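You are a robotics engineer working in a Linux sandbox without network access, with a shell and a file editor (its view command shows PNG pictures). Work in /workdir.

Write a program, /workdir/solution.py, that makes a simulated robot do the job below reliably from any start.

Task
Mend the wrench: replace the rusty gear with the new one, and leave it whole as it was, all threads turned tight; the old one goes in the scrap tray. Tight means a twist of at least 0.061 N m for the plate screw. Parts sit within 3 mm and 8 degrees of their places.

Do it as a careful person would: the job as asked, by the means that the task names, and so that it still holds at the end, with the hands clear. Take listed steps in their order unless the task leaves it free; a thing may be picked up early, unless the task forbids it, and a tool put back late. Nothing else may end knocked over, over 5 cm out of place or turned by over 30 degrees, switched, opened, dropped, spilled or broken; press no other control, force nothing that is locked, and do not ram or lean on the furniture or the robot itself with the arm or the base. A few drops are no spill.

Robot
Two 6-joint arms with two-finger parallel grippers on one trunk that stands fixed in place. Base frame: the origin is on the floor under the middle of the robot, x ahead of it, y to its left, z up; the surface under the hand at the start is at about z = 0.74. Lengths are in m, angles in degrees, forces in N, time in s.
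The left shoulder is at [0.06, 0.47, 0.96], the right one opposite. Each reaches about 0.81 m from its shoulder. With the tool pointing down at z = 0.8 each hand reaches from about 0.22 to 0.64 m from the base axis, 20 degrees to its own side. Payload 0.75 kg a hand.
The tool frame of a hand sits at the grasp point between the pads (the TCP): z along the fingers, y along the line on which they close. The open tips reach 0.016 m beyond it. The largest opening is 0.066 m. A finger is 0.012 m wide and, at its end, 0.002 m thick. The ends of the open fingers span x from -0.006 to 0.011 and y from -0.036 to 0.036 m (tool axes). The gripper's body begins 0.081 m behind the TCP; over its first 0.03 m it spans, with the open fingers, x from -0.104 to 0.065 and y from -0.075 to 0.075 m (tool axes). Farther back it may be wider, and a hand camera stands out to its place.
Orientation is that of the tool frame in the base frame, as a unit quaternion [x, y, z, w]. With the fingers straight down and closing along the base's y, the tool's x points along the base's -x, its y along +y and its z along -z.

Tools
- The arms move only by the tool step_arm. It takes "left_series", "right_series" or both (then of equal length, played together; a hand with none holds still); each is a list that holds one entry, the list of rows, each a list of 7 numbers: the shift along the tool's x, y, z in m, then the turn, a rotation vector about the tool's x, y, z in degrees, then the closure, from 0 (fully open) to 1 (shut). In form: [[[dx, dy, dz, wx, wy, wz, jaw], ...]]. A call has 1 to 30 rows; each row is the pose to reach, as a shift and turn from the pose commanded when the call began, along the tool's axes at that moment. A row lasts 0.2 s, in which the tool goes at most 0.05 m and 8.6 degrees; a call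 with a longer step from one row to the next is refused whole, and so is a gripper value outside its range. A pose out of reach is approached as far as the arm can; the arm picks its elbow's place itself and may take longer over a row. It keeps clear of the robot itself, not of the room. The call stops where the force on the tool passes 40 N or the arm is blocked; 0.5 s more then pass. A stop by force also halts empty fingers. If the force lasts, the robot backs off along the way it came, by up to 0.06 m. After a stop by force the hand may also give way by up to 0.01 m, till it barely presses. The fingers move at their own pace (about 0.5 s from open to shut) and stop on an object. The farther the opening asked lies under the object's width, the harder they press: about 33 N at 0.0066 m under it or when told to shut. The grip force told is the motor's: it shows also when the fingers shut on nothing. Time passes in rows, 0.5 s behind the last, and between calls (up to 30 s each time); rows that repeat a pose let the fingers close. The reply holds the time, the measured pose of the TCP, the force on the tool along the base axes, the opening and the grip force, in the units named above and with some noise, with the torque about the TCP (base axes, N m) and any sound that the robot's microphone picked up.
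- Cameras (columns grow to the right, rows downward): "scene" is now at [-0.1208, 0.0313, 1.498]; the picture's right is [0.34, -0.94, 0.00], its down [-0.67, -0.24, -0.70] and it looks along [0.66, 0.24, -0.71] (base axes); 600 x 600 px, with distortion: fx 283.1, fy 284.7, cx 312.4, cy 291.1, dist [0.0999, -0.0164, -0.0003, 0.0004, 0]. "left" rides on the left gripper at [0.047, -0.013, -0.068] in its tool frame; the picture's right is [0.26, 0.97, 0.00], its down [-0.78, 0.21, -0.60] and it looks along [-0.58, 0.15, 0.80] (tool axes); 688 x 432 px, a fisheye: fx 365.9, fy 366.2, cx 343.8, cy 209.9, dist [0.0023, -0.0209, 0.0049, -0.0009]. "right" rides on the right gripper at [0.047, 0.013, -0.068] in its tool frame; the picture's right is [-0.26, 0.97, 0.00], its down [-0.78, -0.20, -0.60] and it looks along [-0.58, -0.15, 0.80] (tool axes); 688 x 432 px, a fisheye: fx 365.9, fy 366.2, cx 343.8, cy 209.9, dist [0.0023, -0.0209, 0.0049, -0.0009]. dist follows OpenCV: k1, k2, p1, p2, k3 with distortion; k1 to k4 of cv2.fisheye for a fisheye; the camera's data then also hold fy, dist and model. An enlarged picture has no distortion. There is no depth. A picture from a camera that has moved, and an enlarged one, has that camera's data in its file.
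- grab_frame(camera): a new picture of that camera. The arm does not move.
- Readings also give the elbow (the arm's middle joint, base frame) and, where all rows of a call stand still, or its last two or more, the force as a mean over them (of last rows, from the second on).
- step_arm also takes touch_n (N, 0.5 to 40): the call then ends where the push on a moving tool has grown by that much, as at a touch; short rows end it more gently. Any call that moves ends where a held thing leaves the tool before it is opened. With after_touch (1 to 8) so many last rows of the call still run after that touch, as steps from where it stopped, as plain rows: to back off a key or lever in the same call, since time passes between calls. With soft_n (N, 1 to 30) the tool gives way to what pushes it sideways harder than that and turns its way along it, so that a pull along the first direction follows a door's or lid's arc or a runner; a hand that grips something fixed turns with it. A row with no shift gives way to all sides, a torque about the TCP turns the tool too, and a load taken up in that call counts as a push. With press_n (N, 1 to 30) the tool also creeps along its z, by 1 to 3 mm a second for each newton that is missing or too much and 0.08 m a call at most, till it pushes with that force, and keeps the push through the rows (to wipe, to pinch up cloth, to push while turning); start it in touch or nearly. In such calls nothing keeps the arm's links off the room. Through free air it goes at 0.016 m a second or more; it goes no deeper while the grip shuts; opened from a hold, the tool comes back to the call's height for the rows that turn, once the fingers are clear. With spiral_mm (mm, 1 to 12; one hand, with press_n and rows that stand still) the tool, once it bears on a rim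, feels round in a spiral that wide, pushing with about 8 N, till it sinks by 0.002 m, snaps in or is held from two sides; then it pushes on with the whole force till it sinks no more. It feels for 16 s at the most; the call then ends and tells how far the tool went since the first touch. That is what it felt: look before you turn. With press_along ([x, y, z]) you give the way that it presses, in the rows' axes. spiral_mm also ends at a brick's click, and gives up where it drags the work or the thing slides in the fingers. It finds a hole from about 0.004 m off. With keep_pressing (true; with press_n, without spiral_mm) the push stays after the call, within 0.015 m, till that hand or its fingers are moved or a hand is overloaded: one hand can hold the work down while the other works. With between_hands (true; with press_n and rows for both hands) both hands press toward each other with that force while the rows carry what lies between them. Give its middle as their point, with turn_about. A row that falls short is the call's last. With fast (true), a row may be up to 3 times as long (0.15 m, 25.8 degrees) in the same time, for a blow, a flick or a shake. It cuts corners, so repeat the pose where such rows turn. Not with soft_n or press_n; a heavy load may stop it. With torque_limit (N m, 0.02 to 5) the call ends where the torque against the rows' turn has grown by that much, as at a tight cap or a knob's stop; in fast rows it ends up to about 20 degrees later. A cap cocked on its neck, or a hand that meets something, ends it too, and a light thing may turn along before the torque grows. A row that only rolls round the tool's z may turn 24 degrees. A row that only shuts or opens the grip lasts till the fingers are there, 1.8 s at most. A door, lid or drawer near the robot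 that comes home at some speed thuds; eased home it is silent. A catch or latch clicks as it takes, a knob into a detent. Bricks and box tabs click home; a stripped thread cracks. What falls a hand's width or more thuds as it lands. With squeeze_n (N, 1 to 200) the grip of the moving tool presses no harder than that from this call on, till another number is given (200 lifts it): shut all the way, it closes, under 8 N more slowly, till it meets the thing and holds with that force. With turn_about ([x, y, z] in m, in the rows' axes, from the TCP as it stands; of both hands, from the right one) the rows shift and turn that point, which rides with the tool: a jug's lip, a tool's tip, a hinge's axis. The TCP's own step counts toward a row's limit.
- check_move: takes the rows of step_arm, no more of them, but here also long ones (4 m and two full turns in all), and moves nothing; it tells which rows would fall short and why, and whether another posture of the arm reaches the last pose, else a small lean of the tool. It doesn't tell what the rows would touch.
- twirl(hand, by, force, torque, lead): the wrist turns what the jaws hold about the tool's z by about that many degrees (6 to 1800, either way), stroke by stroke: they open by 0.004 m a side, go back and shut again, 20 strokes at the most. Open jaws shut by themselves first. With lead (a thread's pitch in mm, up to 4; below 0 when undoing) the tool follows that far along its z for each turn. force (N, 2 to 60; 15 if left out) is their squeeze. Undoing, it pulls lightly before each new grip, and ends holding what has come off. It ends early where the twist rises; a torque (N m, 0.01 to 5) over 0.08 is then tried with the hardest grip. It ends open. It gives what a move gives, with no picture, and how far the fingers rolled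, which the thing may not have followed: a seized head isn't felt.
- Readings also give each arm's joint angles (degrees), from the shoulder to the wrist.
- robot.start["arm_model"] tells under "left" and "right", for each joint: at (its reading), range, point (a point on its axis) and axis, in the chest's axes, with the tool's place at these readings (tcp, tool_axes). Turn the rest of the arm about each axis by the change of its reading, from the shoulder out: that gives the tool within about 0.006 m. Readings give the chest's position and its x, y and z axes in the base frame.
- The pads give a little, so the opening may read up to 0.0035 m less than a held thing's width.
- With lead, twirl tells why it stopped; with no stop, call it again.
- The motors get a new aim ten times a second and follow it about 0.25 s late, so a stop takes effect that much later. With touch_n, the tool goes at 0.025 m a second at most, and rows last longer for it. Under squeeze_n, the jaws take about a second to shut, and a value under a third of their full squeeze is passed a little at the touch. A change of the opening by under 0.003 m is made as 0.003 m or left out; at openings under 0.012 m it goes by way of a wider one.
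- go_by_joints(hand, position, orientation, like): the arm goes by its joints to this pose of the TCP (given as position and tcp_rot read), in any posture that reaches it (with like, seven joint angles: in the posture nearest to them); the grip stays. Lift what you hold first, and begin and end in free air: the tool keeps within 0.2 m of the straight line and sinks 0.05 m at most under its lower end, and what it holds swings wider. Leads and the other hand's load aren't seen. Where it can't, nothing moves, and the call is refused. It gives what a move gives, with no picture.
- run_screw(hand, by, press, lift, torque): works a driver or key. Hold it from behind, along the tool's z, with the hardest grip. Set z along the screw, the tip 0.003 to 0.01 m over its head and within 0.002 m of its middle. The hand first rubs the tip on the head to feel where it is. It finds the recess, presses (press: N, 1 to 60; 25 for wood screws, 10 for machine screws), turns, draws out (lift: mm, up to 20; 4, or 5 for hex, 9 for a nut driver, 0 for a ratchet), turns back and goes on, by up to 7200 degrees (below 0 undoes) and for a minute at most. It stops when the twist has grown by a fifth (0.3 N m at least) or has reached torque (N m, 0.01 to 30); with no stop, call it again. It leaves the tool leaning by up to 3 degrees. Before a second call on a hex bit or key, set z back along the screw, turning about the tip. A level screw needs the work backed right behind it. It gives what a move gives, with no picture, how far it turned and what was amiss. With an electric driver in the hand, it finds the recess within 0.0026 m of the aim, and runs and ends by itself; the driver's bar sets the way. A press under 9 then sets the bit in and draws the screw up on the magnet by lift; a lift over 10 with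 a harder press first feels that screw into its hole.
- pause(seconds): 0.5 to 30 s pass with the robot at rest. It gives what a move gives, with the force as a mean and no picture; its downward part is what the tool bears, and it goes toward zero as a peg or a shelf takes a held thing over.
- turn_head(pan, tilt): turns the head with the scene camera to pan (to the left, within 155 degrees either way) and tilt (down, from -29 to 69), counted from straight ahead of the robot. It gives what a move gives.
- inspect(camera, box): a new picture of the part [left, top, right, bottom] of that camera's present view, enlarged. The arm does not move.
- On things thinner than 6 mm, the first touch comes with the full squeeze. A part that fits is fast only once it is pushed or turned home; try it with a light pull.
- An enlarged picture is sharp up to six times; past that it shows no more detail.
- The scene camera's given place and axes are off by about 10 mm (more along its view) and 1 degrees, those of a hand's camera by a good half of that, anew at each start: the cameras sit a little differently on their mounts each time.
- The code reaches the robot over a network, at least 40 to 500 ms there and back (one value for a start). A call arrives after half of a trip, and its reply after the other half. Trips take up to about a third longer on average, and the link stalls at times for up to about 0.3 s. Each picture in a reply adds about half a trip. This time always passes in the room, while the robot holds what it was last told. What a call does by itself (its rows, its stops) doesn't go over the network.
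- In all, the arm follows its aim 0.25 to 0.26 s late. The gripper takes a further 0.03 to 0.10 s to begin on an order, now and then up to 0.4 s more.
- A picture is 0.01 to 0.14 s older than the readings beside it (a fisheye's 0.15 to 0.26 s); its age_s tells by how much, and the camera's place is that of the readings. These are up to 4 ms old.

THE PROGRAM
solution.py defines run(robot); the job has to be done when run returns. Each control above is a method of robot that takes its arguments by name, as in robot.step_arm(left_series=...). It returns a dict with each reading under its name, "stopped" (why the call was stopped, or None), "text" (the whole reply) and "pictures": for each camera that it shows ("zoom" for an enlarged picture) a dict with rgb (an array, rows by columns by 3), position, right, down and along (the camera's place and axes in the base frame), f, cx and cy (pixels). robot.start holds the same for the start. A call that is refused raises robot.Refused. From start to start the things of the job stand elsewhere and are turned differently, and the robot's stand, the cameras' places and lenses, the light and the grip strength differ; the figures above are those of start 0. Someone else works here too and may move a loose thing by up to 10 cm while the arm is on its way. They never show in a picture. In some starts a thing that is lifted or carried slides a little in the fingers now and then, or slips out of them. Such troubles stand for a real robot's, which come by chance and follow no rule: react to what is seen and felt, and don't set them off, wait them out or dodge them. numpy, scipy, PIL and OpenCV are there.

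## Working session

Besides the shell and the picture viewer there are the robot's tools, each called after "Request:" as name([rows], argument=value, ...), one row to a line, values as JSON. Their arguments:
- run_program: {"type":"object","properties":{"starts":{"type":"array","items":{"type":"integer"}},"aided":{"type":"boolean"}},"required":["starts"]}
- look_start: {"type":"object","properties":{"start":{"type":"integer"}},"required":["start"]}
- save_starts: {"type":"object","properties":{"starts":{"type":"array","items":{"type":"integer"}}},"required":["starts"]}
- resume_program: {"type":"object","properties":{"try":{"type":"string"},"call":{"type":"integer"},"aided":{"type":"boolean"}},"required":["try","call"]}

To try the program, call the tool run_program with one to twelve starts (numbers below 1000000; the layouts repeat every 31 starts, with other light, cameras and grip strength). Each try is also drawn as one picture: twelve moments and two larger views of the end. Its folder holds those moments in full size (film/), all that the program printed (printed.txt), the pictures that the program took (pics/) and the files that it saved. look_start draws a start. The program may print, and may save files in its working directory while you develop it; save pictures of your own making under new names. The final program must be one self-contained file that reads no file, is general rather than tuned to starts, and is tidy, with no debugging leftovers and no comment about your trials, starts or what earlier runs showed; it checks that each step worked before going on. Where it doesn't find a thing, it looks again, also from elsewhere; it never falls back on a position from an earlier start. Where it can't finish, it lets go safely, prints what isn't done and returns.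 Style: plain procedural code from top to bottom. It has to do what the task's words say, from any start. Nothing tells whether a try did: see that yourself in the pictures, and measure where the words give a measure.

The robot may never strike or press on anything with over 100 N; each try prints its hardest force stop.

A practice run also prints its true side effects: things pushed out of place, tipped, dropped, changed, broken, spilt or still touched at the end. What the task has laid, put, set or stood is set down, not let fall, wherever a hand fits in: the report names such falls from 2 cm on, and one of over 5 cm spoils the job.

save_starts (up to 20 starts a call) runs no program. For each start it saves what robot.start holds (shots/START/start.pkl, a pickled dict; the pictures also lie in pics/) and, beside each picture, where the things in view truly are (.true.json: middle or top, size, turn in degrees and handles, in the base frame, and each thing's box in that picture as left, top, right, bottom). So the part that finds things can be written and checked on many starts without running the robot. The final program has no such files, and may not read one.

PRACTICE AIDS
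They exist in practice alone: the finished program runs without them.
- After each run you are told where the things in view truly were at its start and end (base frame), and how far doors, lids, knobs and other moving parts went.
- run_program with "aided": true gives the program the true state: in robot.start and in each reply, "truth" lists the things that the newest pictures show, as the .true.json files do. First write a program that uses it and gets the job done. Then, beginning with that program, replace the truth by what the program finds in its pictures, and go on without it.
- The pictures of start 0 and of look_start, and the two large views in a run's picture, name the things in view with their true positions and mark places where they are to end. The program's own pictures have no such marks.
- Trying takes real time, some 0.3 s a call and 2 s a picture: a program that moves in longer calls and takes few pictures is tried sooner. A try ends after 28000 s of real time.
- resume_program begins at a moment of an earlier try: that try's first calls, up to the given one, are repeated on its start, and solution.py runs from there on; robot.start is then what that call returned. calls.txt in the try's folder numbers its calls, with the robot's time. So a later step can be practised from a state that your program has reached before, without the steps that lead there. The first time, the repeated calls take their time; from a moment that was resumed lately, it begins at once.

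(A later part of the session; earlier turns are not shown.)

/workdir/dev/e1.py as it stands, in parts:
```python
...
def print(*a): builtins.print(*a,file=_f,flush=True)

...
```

```bash
cd /workdir && cat src/g_eye.py src/i_run.py
```

```text
# ---------------------------------------------------------------- looking

def enlarged(name, picture, camera, point, radius):
    """An enlarged picture of what lies within the radius round a point."""
    seen = carry(inverse(camera), point)
    size = np.array(picture["rgb"].shape[1::-1])
    half = np.clip(picture["f"] * radius / np.linalg.norm(seen), size[0] / 12, size[1] / 2 - 1)
    middle = np.clip(project(picture, seen), half, size - half)
    box = [int(v) for v in (*(middle - half), *(middle + half))]
    return cell.robot.inspect(camera=name, box=box)["pictures"]["zoom"]


def from_above(picture, camera, points):
    """The colours that the picture shows at a grid of points."""
    pixels = project(picture, carry(inverse(camera), points)).astype(np.float32)
    return cv2.remap(cv2.GaussianBlur(picture["rgb"], (0, 0), 0.8), pixels, None, cv2.INTER_LINEAR).astype(float) + 3


def is_mat(colours):
    red, green, blue = np.moveaxis(colours, -1, 0)
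    return (blue > 1.22 * red) & (green > 1.05 * red) & (blue > 40)


def has_tint(name, colours):
    """Where the colours are those of this thing."""
    red, green, blue = np.moveaxis(colours, -1, 0)
    light = colours.mean(-1) / np.median(np.r_[colours[is_mat(colours)].ravel(), 80])
    warm = np.log(red / blue)
    return {"lever": (red > 2 * green) & (green < 1.35 * blue),
            "tray": (red > 1.6 * green) & (green > 1.35 * blue) & (light > 0.7),
            "plate": (light < 0.6) & (np.abs(warm) < 0.4),
            **dict.fromkeys(SCREWS, (light < 0.55) & (warm < 0.3)),
            "new gear": (light > 1.2) & (np.abs(warm) < 0.3),
            "rusty gear": (red > 1.35 * green) & (green > 1.1 * blue) & (light < 0.9)}[name]


def blobs(mask, least=1):
    """The mask's connected parts, largest first."""
    count, labels, stats, _ = cv2.connectedComponentsWithStats(mask.astype(np.uint8))
    return [labels == i for i in sorted(range(1, count), key=lambda i: -stats[i, 4]) if stats[i, 4] >= least]


def thing(shape, on, pose, doubt=None):
    return {"shape": shape, "on": on, "pose": pose, "doubt": spread(0, 0) if doubt is None else doubt}


def flat(shift_mm, turn_deg):
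    """The doubt of a thing that can only slide and turn on a level top."""
    return spread([shift_mm, shift_mm, 0], [0, 0, turn_deg])


def known_things(doubts):
    """The board, the wrench, what is held, and the loose things that have a doubt."""
    names = [n for n in cell.places if bottom_of(n) in ("board", "body", "hand", *doubts)]
    return {n: thing(shape_of(n, place_of(n)), *cell.places[n], doubts.get(n)) for n in names}


def shape_of(name, pose):
    """The new gear's sides mirror the mat while it stands, and only show an outline once it has fallen over."""
    return SHAPES["rusty gear"] if name == "new gear" and pose[2, 2] < 0.7 else SHAPES[name]


def finger_things(on, outlined):
    return {f"finger {side}": thing(shape if outlined else bare(shape), on, frame([0, side * opening() / 2, 0]))
            for side, shape in FINGERS.items()}


def find_board():
    """Find the board in the scene camera; returns its rough pose in the base frame, or None."""
    picture = cell.robot.grab_frame(camera="scene")["pictures"]["scene"]
    camera = told_camera(picture)
    points = grid(0.1, 0.9, -0.7, 0.7, 0.75, 3 * MM)
    for mat in blobs(is_mat(from_above(picture, camera, points)), 8000)[:2]:
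        middle, sides, angle = cv2.minAreaRect(points[mat][:, :2].astype(np.float32))
        yaw = (angle + 90 * (sides[0] > sides[1]) + 90) % 180 - 90
        close = enlarged("scene", picture, camera, [*middle, 0.75], 0.4)
        for half_turn in (0, 180):
            board = frame([*middle, 0.75]) @ yawed(yaw + half_turn) @ frame([*-MAT_EDGE.mean(0), 0])
            things = {"camera": thing([], None, inverse(board) @ camera, spread(12, 0.8)), **known_things({})}
            result = fit([close], things)
            if result["board"]["share"] > 0.6:
                cell.overview = {**close, "eye": result["camera"]["pose"]}
                return camera @ inverse(cell.overview["eye"])
    return None


def look_at_fingers():
    picture = cell.robot.grab_frame(camera="left")["pictures"]["left"]
    camera, slopes = camera_model(None)
    fingers = finger_things(None, True)
    doubt = slopes @ cell.error_doubt @ slopes.T + spread(1, 0.3)
    result = fit([picture], {"camera": thing([], None, camera, doubt), **fingers})
    seen = min(result[name]["share"] for name in fingers) > 0.6
    if seen:
        calibrate(None, result["camera"])
    return seen


def take_pictures(point, radius):
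    """The hand camera's view once the arm has come to rest, and the same enlarged round a point."""
    order("pause", seconds=0.5)
    cell.pictures = [cell.robot.grab_frame(camera="left")["pictures"]["left"]]
    if point is not None:
        cell.pictures.append(enlarged("left", cell.pictures[0], camera_model(read_angles())[0], point, radius))


def look(point=None, radius=0.05, doubts=None):
    """Look, and correct the arm's errors and the things' places. Returns the names of the things recognised.

    doubts tells for some things how far off their places may be.
    """
    doubts = {"body": flat(0.7, 0.25), **(doubts or {})}
    cell.trim = np.zeros(3)
    take_pictures(point, radius)
    camera, slopes = camera_model(read_angles())
    doubt = slopes @ cell.error_doubt @ slopes.T + spread(0.5, 0.15)
    result = fit(cell.pictures, {"camera": thing([], None, camera, doubt),
                                 "hand": thing([], "camera", inverse(mount_pose())),
                                 **finger_things("hand", False), **known_things(doubts)})
    camera = result["camera"]["pose"]
    fingers = [(t["shape"], camera @ inverse(mount_pose()) @ t["pose"]) for t in finger_things(None, False).values()]
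    cell.views = [{**picture, "eye": camera, "fingers": fingers} for picture in cell.pictures]
    seen = [name for name in cell.places if name in result and result[name]["share"] > 0.55]
    if "board" in seen and result["board"]["shown"] > 100:
        calibrate(read_angles(), result["camera"])
    if point is not None:
        cell.trim = carry(camera @ inverse(camera_model(read_angles())[0]), point) - point
    for name in set(doubts) & {"body", *seen}:
        cell.places[name] = (cell.places[name][0], result[name]["pose"])
    return seen


def identify(name, on, guesses, doubt, views):
    """Fit a thing to the views from each guess of its pose, and keep the best fit if it is good."""
    things = {n: {**t, "shape": bare(t["shape"])} for n, t in known_things({}).items() if name not in (n, t["on"])}
    things.update(hand=thing([], None, tool_pose()), camera=thing([], None, frame()))
    results = [fit(views, {**things, name: thing(shape_of(name, guess), on, guess, doubt)})[name] for guess in guesses]
    stray = name in SCREWS and on is None
    shown, share = (80, 0.7) if name == "plate" else (48 if stray else 35, 0.5 if on == "plate" else 0.6)
    good = [r for r in results if r["shown"] > shown * len(views) and r["share"] > share
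            and (not (stray or name in GEARS) or any(tint_share(name, r["pose"], view) > 0.3 for view in views))]
    if good:
        cell.places[name] = (on, max(good, key=lambda r: r["shown"] * (r["share"] - 0.4))["pose"])
    return bool(good)


def silhouette(view, things):
    """The pixels of an enlarged view that these shapes cover, at their poses."""
    mask = np.zeros(view["rgb"].shape[:2], np.uint8)
    for shape, pose in things:
        for part in solids(shape):
            corners = carry(inverse(view["eye"]) @ pose, part["corners"])
            corners[:, 2] = np.maximum(corners[:, 2], 5 * MM)
            cv2.fillConvexPoly(mask, cv2.convexHull(project(view, corners).round().astype(np.int32)), 1)
    return mask > 0


def tint_share(name, pose, view):
    """How much of what a thing at this pose covers in an enlarged view has its tint."""
    covered = silhouette(view, [(SHAPES[name], pose)]) & ~silhouette(view, view["fingers"])
    return np.sum(has_tint(name, view["rgb"] + 3.0) & covered) / max(covered.sum(), 1)


def patches(name, view):
    """Rough poses for a thing, from the patches of its tint in a view, the large ones with mat round them first."""
    corners = corners_of(name)
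    points = grid(-0.19, 0.19, -0.25, 0.32, min(corners[:, 2].max(), 22 * MM), 1.5 * MM)
    colours = from_above(view, view["eye"], points)
    mask = has_tint(name, colours) & (colours.max(-1) > 4)
    alike = {"new gear": ["body"], **dict.fromkeys(SCREWS, set(cell.places) - set(SCREWS))}.get(name, [])
    for other, pose in view.get("fingers", []) + [(SHAPES[n], place_of(n)) for n in alike]:
        mask[mask] = ~hidden(points[mask], view["eye"][:3, 3], other, pose)
    if name in SCREWS:
        mask[mask] = skyline(points[mask], 4 * MM, SCREWS) <= 0
    area = np.prod(np.ptp(corners, axis=0)[[0, 2 if name in SCREWS else 1]]) / (1.5 * MM) ** 2
    mask = cv2.morphologyEx(np.uint8(mask), cv2.MORPH_CLOSE if name in SCREWS else cv2.MORPH_OPEN, np.ones((3, 3)))
    found = []
    for blob in blobs(mask, area / 8):
        middle, sides, angle = cv2.minAreaRect(points[blob][:, :2].astype(np.float32))
        around = (cv2.dilate(blob.astype(np.uint8), np.ones((21, 21))) > 0) & ~blob
        if blob.sum() < 2 * area:
            pose = frame([*middle, 0]) @ yawed(angle + 90 * (sides[0] > sides[1]))
            found.append((min(sides) * is_mat(colours[around]).mean(), pose))
    return [pose for _, pose in sorted(found, key=lambda patch: -patch[0])]


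def gear_guesses(place):
    """The poses at which a gear near this place would have its teeth where the last view shows them."""
    points = grid(-0.05, 0.05, -0.05, 0.05, 21.7 * MM, 0.35 * MM) + [*place[:2], 0]
    ring = grid(-66, 67, -66, 67, 0, 1) @ [0.35 * MM, 0.35j * MM, 0]
    teeth = np.exp(-0.5 * ((np.abs(ring) - 21.1 * MM) / (0.5 * MM)) ** 2 - 48j * np.angle(ring))
    response = fftconvolve(np.log(from_above(cell.views[-1], cell.views[-1]["eye"], points).mean(2)), teeth, "same")
    best = np.unravel_index(np.abs(response).argmax(), response.shape)
    pose = frame(points[best] - UP * 21.7 * MM) @ yawed(-np.angle(response[best]) / 48 / DEG)
    return [pose @ yawed(7.5 * i) for i in range(12)]


def edge_field(view, blur):
    """The edges of a view, but for those of the fingers and of screws in their holes.

    They are complex numbers: their strength, up to 1, and twice the angle of their normals.
    """
    shade = cv2.GaussianBlur(np.log(view["rgb"].mean(2) + 12), (0, 0), 1.2)
    square = (np.gradient(shade, axis=1) + 1j * np.gradient(shade, axis=0)) ** 2
    placed = [(SCREW, place_of(name)) for name in SCREWS if bottom_of(name) == "body"]
    square *= ~maximum_filter(silhouette(view, view["fingers"] + placed), 9)
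    return gaussian_filter(square / (np.abs(square) + 0.03 ** 2), blur)


def outline_match(edges, poses, view, field):
    """How well these edge samples of a shape lie on the edges of a view, at each of many poses."""
    points, tangents, first, second = (edges[:, i:i + 3] for i in (0, 3, 6, 9))
    axes, places = np.split((inverse(view["eye"]) @ poses)[:, :3], [3], 2)
    a, b = (-np.sum(axes * places, 1) @ normals.T > np.sum(points * normals, 1) for normals in (first, second))
    shown = np.where(a != b, edges[:, 13], a * edges[:, 14]) != NONE
    starts, ends = (project(view, (axes @ (points + ahead).T + places).swapaxes(1, 2)[shown])
                    for ahead in (0, MM * tangents))
    column, row = np.clip(starts.round().astype(int), 0, np.array(field.shape[::-1]) - 1).T
    matches = np.real(field[row, column] * (unit(ends - starts) @ [1j, 1]) ** 2)
    return np.bincount(shown.nonzero()[0], matches, len(poses)) / np.sqrt(shown.sum(1) + 1)


def scattered(name, place, draw, count=20000):
    """Poses, drawn by chance, for the middle of a thing that has come to rest near this place."""
    corners = corners_of(name) - corners_of(name).mean(0)
    tilts = draw.normal(size=(count, 3)) * np.where(draw.random((count, 1)) < 0.5, 2, [0.35, 0.35, 0])
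    if name in SCREWS:
        tilts = np.where(draw.random((count, 1)) < 0.9, turn_vector(LYING), turn_vector(DOWN))
    poses = np.tile(frame(), (count, 1, 1))
    poses[:, :3, :3] = turn(np.outer(draw.uniform(-np.pi, np.pi, count), UP)) @ turn(tilts)
    poses[:, :2, 3] = draw.normal(place[:2], 22 * MM, (count, 2))
    under, beside = (skyline(poses[:, :3, 3], margin, [name, *SCREWS]) for margin in (0, corners[:, 1].max()))
    poses[:, 2, 3] = draw.uniform(under, beside) - (poses[:, 2, :3] @ corners.T).min(1)
    return poses


def tumbled_guesses(name, place, views):
    """The poses near this place, in any attitude, at which a thing best matches the edges in the views."""
    def score(tried):
        return sum(outline_match(edges, tried, view, field) for view, field in zip(views, fields))

    draw, corners, shape = np.random.default_rng(0), corners_of(name), shape_of(name, LYING)
    size, share = np.ptp(corners, axis=0).max(), np.mean(facing_edges(shape, frame(), np.ones(3))[3] != NONE)
    edges = draw.permutation(np.vstack([part["edges"] for part in shape]))[:int(70 / share)]
    edges[:, :3] -= corners.mean(0)
    poses = scattered(name, place, draw)
    for count, reach in ((1500, 0.4), (500, 0.2), (150, 0.1)):
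        blurs = [0.15 * reach * size * view["f"] / np.linalg.norm(view["eye"][:3, 3] - place) for view in views]
        fields = [edge_field(view, max(blur, 2)) for view, blur in zip(views, blurs)]
        poses = poses[np.argsort(-score(poses))[:count]]
        scores = score(poses)
        for _ in range(16000 // count):
            shifts, turns = draw.normal(size=(2, count, 3)) * draw.uniform(0, reach, (count, 1))
            tried = poses.copy()
            tried[:, :3, 3] += shifts * size / 3
            tried[:, :3, :3] = turn(turns) @ poses[:, :3, :3]
            gains = np.maximum(score(tried) - scores, 0)
            poses[gains > 0], scores = tried[gains > 0], scores + gains
    return list(poses[np.argsort(-scores)[:24]] @ frame(-corners.mean(0)))


def recognise(name, place, views):
    """Make out a loose thing that rests near this place in its usual way."""
    if name in SCREWS:
        return identify(name, None, tumbled_guesses(name, place, views), spread(0.5, 4), views)
    if name in GEARS:
        return identify(name, None, gear_guesses(place), flat(0.4, 0.5), views)
    if name in cell.places and identify(name, None, [place_of(name)], spread([2, 2, 0.3], [0.5, 0.5, 3]), views):
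        return True
    corners = corners_of(name)
    middle = (corners.min(0) + corners.max(0)) / 2 * [1, 1, 0]
    guesses = [pose @ yawed(yaw) @ frame(-middle) for pose in patches(name, cell.views[0]) for yaw in (0, 180)
               if np.linalg.norm(pose[:2, 3] - place[:2]) < 45 * MM]
    return identify(name, None, guesses, flat(3, 6), views)


def socket_contrast(pose, views):
    """How much darker than its rim the middle of the hub's top is, for a lever at this pose."""
    face = grid(-5.5, 5.6, -5.5, 5.6, 13, 0.25)
    x, y = np.abs(face[..., 0]), np.abs(face[..., 1])
    middle, rim = (x < 2) & (y < 3.2), ((x > 3.2) | (y > 4.4)) & (np.hypot(x, y) < 5.8)
    shades = [np.log(from_above(view, view["eye"], carry(pose, face * MM))).mean(2) for view in views
              if unit(carry(inverse(pose), view["eye"][:3, 3]) - UP * 13 * MM)[2] > 0.18]
    return np.median([np.median(shade[rim]) - np.median(shade[middle]) for shade in shades] or 0.1)


def ball_contrasts(name):
    """How plainly each face of a gear's square drive shows the detent ball; NaN for the faces turned away."""
    view, face = cell.views[-1], grid(-3.5, 3.6, 41.8, 48.9, -9.5, 0.25)[..., [0, 2, 1]] * MM
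    contrasts = np.full(4, np.nan)
    for i in range(4):
        pose = place_of(name) @ yawed(90 * i)
        if unit(carry(inverse(pose), view["eye"][:3, 3]) - face[14, 14])[1] < -0.18:
            shade = np.log(from_above(view, view["eye"], carry(pose, face)))
            contrasts[i] = np.abs(shade - cv2.GaussianBlur(shade, (0, 0), 6)).mean()
    return contrasts


# ---------------------------------------------------------------- the job

STEPS = [("take the lever off", move, "lever", park),
         ("unscrew the plate and take it off", move, "plate", park),
         ("put the rusty gear in the tray", scrap_gear),
         ("fit the new gear", move, "new gear", seat),
         ("put the plate back", move, "plate", seat),
         ("tighten the screws", tighten_screws),
         ("put the lever back", move, "lever", seat)]


def withdraw():
    """Set down what the left hand still holds, and take the hand away."""
    try:
        if held():
            park(held())
    except (Unfinished, Dropped):
        release(held(), None, place_of(held()))
    travel(upright([-0.05, 0.05, 0.16], 0), WIDEST)
    stand_back("left")


def run(robot):
    wake(robot)
    steps = list(STEPS)
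    for _ in range(3):
        try:
            survey()
            while steps:
                _, step, *arguments = steps[0]
                step(*arguments)
                del steps[0]
        except (Unfinished, robot.Refused) as trouble:
            print(f"Trouble: {trouble}.")
        if cell.board is not None:
            withdraw()
        if not steps:
            return
    print(f"Not done: {'; '.join(words for words, *_ in steps)}.")
```

```bash
cd /workdir && sed -n 1,330p src/h_job.py
```

```text
# ---------------------------------------------------------------- finding and moving things

def pinches(point, yaws, width, fault, slant=0):
    """Ways to pinch a thing: the pose of the pads on it, its width there, and how poor a hold that is."""
    slanted = frame(axes=turn([0, -slant * DEG, 0]))
    return [(upright(np.array(point) * MM, yaw) @ slanted, width * MM, fault) for yaw in yaws]


def end_pinches(height, length):
    """Ways to pinch a thing that lies on its side by its two ends."""
    return [(yawed(yaw) @ frame(UP * height * MM, turn([tilt * DEG, 0, 0])), length * MM, 50)
            for yaw in (-90, 90) for tilt in (-90, 90)]


def spots(places, yaw=0):
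    return [frame([x * MM, y * MM, 0]) @ yawed(yaw) for x, y in places]


PAD, PLAY = np.array([2, 0, 11]) * MM, 12 * MM
PINCHES = {"lever": (pinches([0, 0, 7.5], [90], 12.8, 0) + pinches([0, 0, 7.5], [-90, 60, -60, 120, -120], 12.8, 5)
                     + pinches([0, -9, 7], [0, 180], 30.5, 5) + end_pinches(6.5, 12.5)),
           "plate": pinches([0, 0, 11], [-90], 34.2, 0) + pinches([0, 0, 11], range(-60, 270, 30), 34.2, 5),
           **dict.fromkeys(SCREWS, pinches([0, 0, 2.2], range(0, 360, 6), 7, 0, slant=42)
                           + pinches([0, 0, 2.2], range(0, 360, 6), 7, 0.5, slant=50) + end_pinches(-4, 16)),
           **dict.fromkeys(GEARS, pinches([0, 0, 43], range(-90, 270, 90), 18.6, 0)
                           + pinches([0, 0, 11], range(0, 360, 10), 43, 5))}
# Where things may be put aside. The plate's screws hang free if it lies on the two rails, or over the board's edge.
SPOTS = {"lever": spots([(-70, -70), (-65, -105), (-65, -140), (-75, 40), (0, 100)]),
         "plate": [frame(np.array([-80, 148, 8]) * MM), *spots([(-87, y) for y in (60, -15, -60, 20, 225)], -90)],
         **dict.fromkeys(SCREWS, spots([(-15, 75)], -160) + spots([(-70, 45), (-60, 215)], 62)),
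         **dict.fromkeys(GEARS, spots([(0, 100), (-75, 55), (60, 100), (-10, 170), (-75, -70)]))}
# How high over its seat a part first meets the wrench.
ENTRIES = {"lever": 10 * MM, "plate": 27 * MM, "new gear": 22 * MM}


def wake(robot):
    cell.robot, cell.reading, cell.board = robot, robot.start, None
    cell.arms = {hand: arm_of(robot.start, hand) for hand in ("left", "right")}
    cell.command = {hand: read_pose(hand) for hand in cell.arms}
    cell.jaw = {hand: 0.0 for hand in cell.arms}
    cell.mount = inverse(read_pose()) @ told_camera(robot.start["pictures"]["left"])
    cell.slack, cell.heard, cell.parked = SLACK.copy(), set(), []
    cell.places = {"board": (None, frame()), "body": (None, frame())}
    cell.places.update({name: (on, frame(place)) for name, (on, place) in SEATS.items() if name != "new gear"})


def stand_back(hand):
    send(hand, [upright([0.27, 0.42 if hand == "left" else -0.42, 1.0], 0)])


def survey():
    """Find the board, and learn from several views of it where the left hand truly is."""
    stand_back("right")
    stand_back("left")
    for pan, tilt in ((0, 52), (20, 45), (-20, 45)):
        order("turn_head", pan=pan, tilt=tilt)
        board = find_board()
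        if board is not None:
            break
    else:
        raise Unfinished("the work board was not found")
    cell.board = frame(board[:3, 3], turn(UP * turn_vector(board)[2]))
    cell.errors, cell.error_doubt = 0 * ERROR_SIZES, np.diag(ERROR_SIZES ** 2)
    cell.sightings, cell.trim = [], np.zeros(3)
    glide(upright([0, 0.09, 0.16], -90), 50 * MM)
    look_at_fingers()
    set_jaws(WIDEST)
    look()
    for *place, yaw in ((-0.02, 0.09, 0.14, -170), (0, 0.01, 0.11, -90), (-0.02, 0, 0.11, 0), (0, -0.03, 0.095, 90)):
        glide(upright(place, yaw))
        look([0, -0.015, 0.02], 0.07)


def view_from(yaw, place, radius=0.05, doubts=None):
    """Look at a place from one side, with the fingers out of the way."""
    travel(upright([*place[:2], 0.05 + radius], yaw) @ frame([0.015, 0, 0]), WIDEST)
    return look([*place[:2], 0.025], radius, doubts)


def likely_places(name):
    """Where a thing was last, then where the cameras show its tint, the plainest patches first."""
    if name in cell.places:
        yield middle_of(name)
    lists = [patches(name, cell.views[0] if name in cell.places else cell.overview)]
    yield from (pose[:3, 3] for pose in lists[0][:2])
    travel(upright([-0.05, 0.15, 0.2], 0))
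    stand_back("left")
    if find_board() is not None:
        lists.append(patches(name, cell.overview))
        yield from (pose[:3, 3] for pose in lists[-1][:3])
    for yaw, *place in ((0, -30, 180), (-90, -90, 90), (-90, -90, -80), (0, -60, -50), (0, 60, 80), (0, 70, -80)):
        view_from(yaw, np.array(place) * MM, 0.15)
        lists.append(patches(name, cell.views[0]))
        yield from (pose[:3, 3] for pose in lists[-1][:2])
    yield from (pose[:3, 3] for poses in lists for pose in poses[2:6])


def make_out(name, place, sides):
    """Look at a place from so many sides at least; returns whether the thing lies there, in any attitude."""
    views, found = [], False
    for yaw in (0, -90, -170, 90):
        if not found:
            view_from(yaw, place, {"tray": 0.09, "plate": 0.07, **dict.fromkeys(SCREWS, 0.045)}.get(name, 0.06))
            views.append(cell.views[-1])
            found = len(views) >= sides and recognise(name, place, views[-sides:])
    if not found and name in SEATS:
        guesses = tumbled_guesses(name, place, views)
        guesses += [seat_of(name) @ yawed(yaw) for yaw in range(-30, 60, 15) if name in ("lever", *GEARS)]
        found = identify(name, None, guesses, spread(1.5, 4), views)
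    if found and name == "lever":
        poses = [place_of(name), place_of(name) @ frame(UP * 13.3 * MM, turn([0, np.pi, 0]))]
        cell.places[name] = (None, min(poses, key=lambda pose: socket_contrast(pose, views)))
    return found


def find(name, sides=2):
    """Find how a loose thing lies."""
    tried = []
    for place in likely_places(name):
        if all(np.linalg.norm((place - other)[:2]) > 10 * MM for other in tried):
            if make_out(name, place, sides):
                break
            tried.append(place)
    else:
        raise Unfinished(f"the {name} was not found")
    if name in SEATS and np.linalg.norm(gap(seat_of(name), place_of(name))[:3]) < 1.5 * MM:
        attach(name, SEATS[name][0])


def find_ball(name):
    """Turn a gear's frame so that the detent ball of its drive faces along -y."""
    pose = place_of(name)
    contrasts = np.full(4, np.nan)
    for side in (45, 225, 135, 315):
        yaw = heading(pose) + side
        if abs(roll_for(upright(pose[:3, 3], yaw))) < 170 * DEG and not (contrasts > 0.055).any():
            if name in view_from(yaw, pose[:3, 3], 0.045, {name: flat(1, 1)}):
                contrasts = np.fmax(contrasts, ball_contrasts(name))
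    on, pose = cell.places[name]
    cell.places[name] = (on, pose @ yawed(90 * np.argmax(np.nan_to_num(contrasts, nan=0.04))))


def grips_for(name):
    """The ways to grip a thing as it lies, with the jaws closing level; those that hold it squarest come first."""
    grips = []
    for pinch, size, fault in PINCHES[name]:
        _, across, along, place = (place_of(name) @ pinch)[:3].T
        level, slope = upright(place, heading(place_of(name) @ pinch)), np.arcsin(min(abs(across[2]), 1))
        if slope > 25 * DEG or fault and not is_loose(name):
            continue
        square = np.arctan2(along @ level[:3, 0], along @ level[:3, 2])
        leans = sorted(np.arange(-45, 46, 3) * DEG, key=lambda lean: abs(lean - square))
        tools = [level @ frame(axes=turn([0, lean, 0])) @ frame([5 * MM * min(lean, 0), 0, 0] - PAD) for lean in leans]
        for lean, tool, lack in zip(leans, tools, lacking(tools, size + PLAY, MM, [name])):
            if lack < 4 * MM and within_reach(tool):
                fault += (abs(lean - square) + slope) // (3 * DEG) + 5 * (slope > 6 * DEG)
                grips.append({"tool": raised(tool, max(lack, 0)), "pinch": pinch, "size": size, "fault": fault})
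                break
    if not grips:
        raise Unfinished(f"the {name} lies where the fingers cannot grip it")
    return sorted(grips, key=lambda grip: grip["fault"])


def look_at_load():
    """Find how the held thing lies in the fingers."""
    name = held()
    lever = moved_over(cell.places[name][1][:3, 3] - TIPS)
    doubts = {screw: flat(0.6, 0) for screw in SCREWS if cell.places[screw][0] == name}
    for doubt in (spread([1, 0.2, 1], [0.4, 2, 1]), spread([4, 0.3, 4], [0.6, 8, 2]),
                  spread([8, 0.3, 8], [0.6, 20, 2])):
        if name in look(middle_of(name), 0.05, {name: lever @ doubt @ lever.T, **doubts}):
            return True
    return False


def hangs_straight(within):
    return look_at_load() and cell.places[held()][1][2, 2] < -np.cos(within)


def prepare(name):
    """See how a thing lies and that it is free, and where the tall loose things are that it has to pass."""
    if name == "plate" and not is_loose(name):
        undo_screws()
    for tall in ("tray", "new gear"):
        if tall != name and is_loose(tall):
            find(tall, sides=1)
    if is_loose(name):
        find(name)
        if name == "new gear" and place_of(name)[2, 2] > 0.9:
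            find_ball(name)


def take(name):
    """Grip a thing and lift it off what it is on; returns whether the grip is the proper one."""
    for attempt in range(6):
        prepare(name)
        grips = grips_for(name)
        grip = grips[attempt // 2 % len(grips)]
        hold = inverse(place_of(name)) @ grip["tool"]
        travel(grip["tool"], grip["size"] + PLAY)
        if name not in look(middle_of(name), 0.05, {name: flat(1, 2)}) and is_loose(name):
            continue
        goal, hover, was = place_of(name) @ hold, tool_pose(), cell.places[name]
        centre(goal, 1.5 * MM)
        if lower(goal) or miss(goal)[2] > -2 * MM:
            centre(goal, MM)
            lift(raised(goal, -2 * MM), pace=3 * MM)
            set_jaws(0)
            if abs(opening() - grip["size"]) < 2 * MM:
                take_hold(name, grip["pinch"])
                if draw_off(name, was[0] is None):
                    return grip["fault"] < 2
                cell.places[name] = was
        set_jaws(grip["size"] + PLAY)
        lift(hover)
    raise Unfinished(f"the {name} could not be taken")


def take_hold(name, pinch):
    """Note that the thing is in the hand, squared up between the pads."""
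    pose = inverse(tool_pose()) @ place_of(name) @ pinch
    pose = frame(pose[:3, 3] * [1, 0, 1], turn(np.cross(pose[:3, 1], [0, 1, 0])) @ pose[:3, :3])
    cell.places[name], cell.grip, cell.heard = ("hand", pose @ inverse(pinch)), opening(), set()
    cell.places.update({screw: (name, frame(SEATS[screw][1])) for screw in SCREWS if name == "plate"})


def pull_off():
    """Pull ever harder till the gripped part pops off, while the right hand holds the wrench down by its handle."""
    start, width = tool_pose(), WIDEST
    handle = place_of("body") @ frame([0, -135 * MM, 7 * MM], turn([30 * DEG, 0, 0])) @ upright([0, 0, 0], -90)
    handle = frame((read_pose() - board_pose() @ start)[:3, 3]) @ board_pose() @ handle @ frame(-TIPS)
    try:
        send("right", [raised(handle, 110 * MM), raised(handle, 35 * MM)], width, hold=1)
        for height in np.arange(22, -60, -4) * MM:
            if (read_pose("right") - handle)[2, 3] < 0 or push("right") > 8:
                width = 0
            if push("right") < 17 or cell.jaw["right"] < 1:
                send("right", [raised(handle, height)], width, hold=2)
        for _ in range(16):
            if "pop" not in cell.heard and miss(start)[2] > -6 * MM and not cell.reading["stopped"]:
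                steer(start, 0, force=-3.5)
    finally:
        pressing, resting = ((pose - handle)[2, 3] for pose in (cell.command["right"], read_pose("right")))
        send("right", [raised(handle, height) for height in np.linspace(pressing, resting + 2 * MM, 6)], hold=1)
        send("right", [cell.command["right"]], WIDEST, hold=3)
        send("right", [raised(handle, 110 * MM)])
        stand_back("right")


def draw_off(name, loose):
    """Raise what the fingers have gripped; returns whether it came away."""
    start = tool_pose()
    clear = raised(start, lacking([start], opening())[0] - MARGIN + 5 * MM)
    if name == "lever" and not loose:
        pull_off()
    if lift(clear, force=22 if name in GEARS else 13):
        return True
    lower(start)
    return False


def release(name, on, pose):
    """Let the held thing go, which now lies on the other at this pose, and rise clear of it."""
    cell.places[name] = (on, pose)
    relax()
    set_jaws(cell.grip + PLAY)
    lift(raised(tool_pose(), 8 * MM))


def set_down(name, pose):
    """Stand the held thing, which hangs over this pose, there; returns whether it met the top at the right height."""
    goal = pose @ inverse(cell.places[name][1])
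    lower(raised(goal, 4 * MM))
    centre(goal, MM)
    lower(raised(goal, -5 * MM), force=4.5, pace=2 * MM)
    if miss(goal)[2] < -7 * MM:
        return False
    release(name, None, pose)
    return True


def stance(name, spot):
    """The most upright pose (for a screw, the flattest) in which the hand can put its load at this spot, or None."""
    hold = cell.places[name][1]
    askew = np.arctan2(hold[0, 2], -hold[2, 2])
    askew -= np.sign(askew) * np.arccos(LYING[2, 2]) * (name in SCREWS)
    yaws = heading(tool_pose()) + np.array(sorted(range(-180, 180, 30), key=abs))
    for lean in np.linspace(1, 0, 10) * np.clip(askew, -45 * DEG, 45 * DEG):
        hanging = frame(axes=(DOWN @ frame(axes=turn([0, lean, 0])) @ hold)[:3, :3])
        hanging = raised(hanging, -carry(hanging, corners_of(name))[:, 2].min())
        lengthwise = np.arctan2(hanging[1, 2], hanging[0, 2]) / DEG
        for yaw in [-heading(hanging)] if name == "plate" else [-lengthwise] if name in SCREWS else yaws:
            pose = spot @ yawed(yaw) @ hanging
            if within_reach(pose @ inverse(hold)) and lacking([pose @ inverse(hold)], opening(), 0)[0] < 2.5 * MM:
                return pose
    return None


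def crowding(name, spot):
    """How many of a row of ever wider margins round a thing at this spot hold something else."""
    points = carry(spot, corners_of(name))
    return sum(skyline(points, margin * MM, ["board"]).max() > 0 for margin in (0, 5, 10, 15, 20, 28))


def park(name):
    """Put the held thing aside, where it has room; a spot that has not helped twice gives way to the others."""
    def drawback(index):
        return crowding(name, SPOTS[name][index]) + 0.4 * index + 3 * (cell.parked.count((name, index)) // 2)

    for index in sorted(range(len(SPOTS[name])), key=drawback):
        spot = SPOTS[name][index]
        cell.parked.append((name, index))
        pose = stance(name, spot)
        if pose is not None:
            travel(pose @ inverse(cell.places[name][1]))
            look_at_load()
            pose = stance(name, spot)
        if pose is not None and set_down(name, pose):
            return True
    raise Unfinished(f"no free place was found for the {name}")


def scrap(name):
    """Stand the held thing in the tray; returns whether that worked."""
    def floor():
        return frame(carry(place_of("tray"), UP * 4 * MM)) @ yawed(90)

    travel(floor() @ inverse(cell.places[name][1]))
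```

```bash
cd /workdir && sed -n 331,600p src/h_job.py
```

```text
    if not hangs_straight(15 * DEG) or "tray" not in look(middle_of("tray"), 0.12, {"tray": flat(3, 4)}):
        return False
    return set_down(name, floor()) and name in view_from(0, middle_of(name), 0.06, {name: flat(1.5, 2)})


def screw_hang():
    """How far the screws hang aside from the middles of their holes in the plate."""
    return np.mean([cell.places[name][1][:2, 3] - SEATS[name][1][:2] for name in SCREWS], 0)


def seat(name):
    """Feed the held part into its place in the wrench, feeling round for the way in; returns whether it sits there."""
    def goal(height, aside=(0, 0)):
        return leaned(seat_of(name) @ frame([*aside, height]) @ inverse(cell.places[name][1]))

    entry = ENTRIES[name]
    travel(goal(entry))
    for aside in np.vstack([[0, 0], [0, 0], disc(0.8 * MM, 6), disc(1.5 * MM, 6)]):
        if not hangs_straight(5 * DEG):
            return False
        lower(goal(entry + 3 * MM, aside))
        centre(goal(0, aside), 0.4 * MM)
        threading = [(12 * MM, aside), (12 * MM, -screw_hang()), (6 * MM, -screw_hang())] if name == "plate" else []
        for height, shift in ((entry - 4 * MM, aside), *threading, (0, aside)):
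            lower(goal(height - MM, shift), force=4.5, pace=2 * MM)
            centre(goal(0, shift), 0.5 * MM)
        if name == "lever" and miss(goal(0))[2] > -6 * MM:
            for _ in range(16):
                if "snap" not in cell.heard and push() < 33:
                    steer(goal(0, aside), 0, force=3)
        if "snap" in cell.heard if name == "lever" else miss(goal(0))[2] > -1.8 * MM:
            release(name, SEATS[name][0], frame(SEATS[name][1]))
            return sits(name)
        lift(goal(entry + 4 * MM))
    return False


def sits(name):
    """Look whether a part is in its place in the wrench."""
    if name not in view_from(0, middle_of(name), 0.06, {name: flat(0.5, 1)}):
        attach(name, None)
        find(name)
    return not is_loose(name)


def move(name, put):
    """Take a thing and put it somewhere. If it slips out of the fingers or lies askew in them, begin again."""
    for _ in range(12):
        try:
            if take(name) and put(name):
                return
            if held():
                park(name)
        except Dropped:
            cell.places[name] = (None, frame(place_of(name)[:3, 3] * [1, 1, 0]) @ yawed(heading(place_of(name))))
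            glide(raised(tool_pose(), CLEAR))
    raise Unfinished(f"the {name} could not be moved")


def in_tray(name):
    return "tray" in cell.places and np.linalg.norm((middle_of(name) - middle_of("tray"))[:2]) < 45 * MM


def scrap_gear():
    """Put the rusty gear in the tray. If it has slipped in there and cannot be gripped, it may stay as it lies."""
    try:
        move("rusty gear", scrap)
    except Unfinished:
        if held() or not in_tray("rusty gear"):
            raise


# ---------------------------------------------------------------- the screws

PITCH, THREAD, SHANK, TIGHT = 0.7 * MM, 5.1 * MM, 12.5 * MM, 0.061
SCREW_OPENING, STROKE_HEIGHT, STROKE = 16 * MM, 49.9 * MM, 255


def inspect_screws():
    """Find, from two sides or more, how the screws and the pawl's stem stand; returns the screws that are missing."""
    views, unseen = [], SCREWS
    for yaw in (0, 90, -170, 45):
        travel(upright([0, -0.045, 0.088], yaw) @ frame([0.015, 0, 0]), WIDEST)
        if "plate" in look([0, -0.042, 0.036], 0.035, {"plate": flat(0.5, 0.7)}):
            views.append(cell.views[-1])
        if len(views) > 1:
            identify("pawl", "body", [frame(STEM) @ yawed(yaw) for yaw in (-10, 0, 10)], flat(0.7, 4), views)
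            unseen = [name for name in unseen
                      if not identify(name, "plate", screw_guesses(name), spread(0.8, 4), views[-2:])]
        if not unseen:
            break
    if len(views) < 2:
        raise Unfinished("the plate is not on the wrench")
    return unseen


def screw_guesses(name):
    """The poses of a screw that stands in its hole, leans in it, or leans on its rim."""
    hole = SEATS[name][1]
    leanings = ((2, 7.3, 10, 6), (2, 7.3, 20, 10), (3.7, 12.5, 13, 6), (3.7, 12.5, 26, 10), (3.7, 12.5, 39, 14))
    return [*(frame(hole + UP * height * MM) for height in (0, 2.5, 5, 8.5)),
            *(frame(hole - UP * depth * MM, turn([*axis, 0])) @ frame(UP * length * MM)
              for depth, length, lean, count in leanings for axis in disc(lean * DEG, count))]


def height_of(name):
    """How far a screw's head stands over the plate."""
    return (cell.places[name][1][:3, 3] - SEATS[name][1])[2]


def lean_of(name):
    """How far a screw's head stands aside from its hole."""
    return (carry(place_of(name), UP * 2 * MM) - seat_of(name)[:3, 3])[:2]


def is_perched(name):
    """Whether a screw's tip has missed the mouth of its thread."""
    return carry(place_of(name), -UP * 12.5 * MM)[2] > BODY_TOP - 1.8 * MM


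def screw_grip(name, wrist, height):
    """The pose of the tool that holds a screw's head with the wrist rolled to this angle."""
    place = np.r_[carry(place_of("body"), SEATS[name][1])[:2], height]
    return leaned(upright(place, wrist - roll_for(upright(place, 0)) / DEG) @ frame([-2 * MM, 0, 0]))


def reach_screw(name, sense):
    """Bring the open fingers round a screw's head, ready to turn it in this sense; returns whether they got there.

    The jaws will shut along the arm's reach, the way in which the hand is least steady.
    """
    goal = screw_grip(name, 90 * sense, STROKE_HEIGHT)
    if np.linalg.norm(miss(goal)[:2]) > 10 * MM or miss(goal)[2] < -15 * MM:
        travel(raised(goal, 24 * MM), SCREW_OPENING + 2 * np.linalg.norm(lean_of(name)))
    else:
        lift(screw_grip(name, read_angles()[5] / DEG, STROKE_HEIGHT + 5 * MM))
        roll(read_angles()[5] / DEG - 90 * sense, SCREW_OPENING)
    for _ in range(3):
        centre(goal, 1.5 * MM)
        if miss(goal)[2] > -0.8 * MM or push() > 9:
            break
        lower(goal, pace=2.5 * MM)
    return miss(goal)[2] > -2 * MM


def stroke(name, sense, **options):
    """Take a new grip on a screw's head and turn it; returns whether it went freely all the way."""
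    if not reach_screw(name, sense):
        return False
    free = not roll(sense * STROKE, 0, **options) and 5 * MM < opening() < 9 * MM
    set_jaws(SCREW_OPENING)
    return free


def stand_up(name):
    """Gently pinch a screw that leans on the rim of its hole upright, so that it drops in."""
    lean = lean_of(name)
    wrist = (roll_for(upright(seat_of(name)[:3, 3], np.arctan2(lean[1], lean[0]) / DEG + 90)) / DEG + 90) % 180 - 90
    goal = screw_grip(name, wrist, 55 * MM)
    travel(raised(goal, 16 * MM), SCREW_OPENING + 2 * np.linalg.norm(lean))
    centre(goal, MM)
    lower(goal, pace=2.5 * MM)
    centre(goal)
    roll(0, 0, squeeze_n=3)
    roll(0, SCREW_OPENING, squeeze_n=200)


def stick_in(name):
    """Stand the held screw in its hole, feeling round for the way in; returns whether it went in."""
    def goal(height, aside=(0, 0)):
        hole = (seat_of(name)[:3, 3] + carry(place_of("body"), SEATS[name][1] + UP * BODY_TOP)) / 2
        tool = inverse(cell.places[name][1])
        return frame(hole + [*aside, height]) @ yawed(20 - heading(tool)) @ tool

    travel(upright([*tool_pose()[:2, 3], 0.06], heading(tool_pose())))
    travel(upright([*seat_of(name)[:2, 3], 0.08], 20))
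    if not look_at_load() or not within_reach(goal(SHANK)):
        return False
    travel(goal(SHANK))
    for attempt, aside in enumerate(np.vstack([[0, 0], [0, 0], disc(0.9 * MM, 5), disc(1.8 * MM, 8)])):
        lower(goal(SHANK + 4 * MM, aside), force=7)
        if not look_at_load():
            return False
        centre(goal(0, aside), 0.4 * MM)
        for height in (SHANK - 2 * MM, THREAD, THREAD):
            lower(goal(height, aside), force=6, pace=2 * MM)
            centre(goal(0, aside), 0.4 * MM)
        if miss(goal(SHANK))[2] > (5.3 if attempt < 7 else 2.5) * MM:
            release(name, "plate", frame(SEATS[name][1] + UP * THREAD))
            return True
        lift(goal(SHANK + 3 * MM))
    return False


def straighten_screws():
    """Stand both screws upright in their holes, fetching any that has fallen out; returns whether they are."""
    for _ in range(10):
        missing = inspect_screws()
        perched = [name for name in SCREWS if is_perched(name)]
        if missing:
            for name in missing:
                attach(name, None)
            move(missing[0], stick_in)
        elif perched:
            stand_up(perched[0])
        else:
            return True
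    return False


def undo_screws():
    """Turn both screws out of their threads; they stay standing in the plate."""
    owed = dict.fromkeys(SCREWS, THREAD)
    for _ in range(9):
        straighten_screws()
        fast = [name for name in SCREWS if owed[name] > 0 or height_of(name) < THREAD - 0.9 * MM]
        if not fast:
            return
        for name in fast:
            owed[name] = THREAD + 0.3 * MM - min(height_of(name), 4.6 * MM)
            while owed[name] > 0 and stroke(name, -1):
                owed[name] -= PITCH * STROKE / 360
    raise Unfinished("the plate's screws did not come loose")


def drive_home(name):
    """Run a screw down till, twice in a row, it stops the hand or the fingers slip off it."""
    free = []
    while len(free) < 14 and free[-2:] != [False, False]:
        free.append(stroke(name, 1, torque_limit=0.04))


def twists(count, width):
    """Set the jaws and roll on in so many small steps; returns the torque read against each."""
    set_jaws(width)
    torques = []
    for _ in range(count):
        play("left", [[0, 0, 0, 0, 0, 2.5], [0, 0, 0, 0, 0, 5]], cell.command["left"] @ yawed(5))
        torques.append(-read_pose()[:3, 2] @ cell.reading["left_wrist_torque"])
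    return torques


def twist_borne(name):
    """Twist a screw on slowly till the fingers slip; returns the most that it bore, less the wrist's own friction."""
    if not reach_screw(name, 1):
        return 0
    return np.convolve(twists(14, 0), np.ones(4) / 4).max() - np.mean(twists(6, SCREW_OPENING))


def tighten_screws():
    """Drive both screws home, till each sits on the plate and has twice borne the twist that counts as tight."""
    proofs = dict.fromkeys(SCREWS, 0)
    for _ in range(7):
        if not straighten_screws():
            move("plate", seat)
            continue
        proofs.update({name: 0 for name in SCREWS if height_of(name) > 1.2 * MM})
        loose = [name for name in SCREWS if proofs[name] < 2]
        if not loose:
            return
        for name in loose:
            drive_home(name)
            for _ in range(3):
                if proofs[name] < 2 and twist_borne(name) >= TIGHT:
                    proofs[name] += 1
    print("Not done: a plate screw has not borne the full twist.")
```

```bash
cd /workdir && cat src/*.py > solution.py && python3 -c "import ast,sys; ast.parse(open('solution.py').read()); import solution; print('ok', len(open('solution.py').read().splitlines()))" && grep -n -i -E "open\(|pickle|truth|debug|trial|start [0-9]|sleep" solution.py; python3 -m pyflakes solution.py 2>/dev/null; awk 'length>120' solution.py | wc -l
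```

```text
ok 1823
0
```

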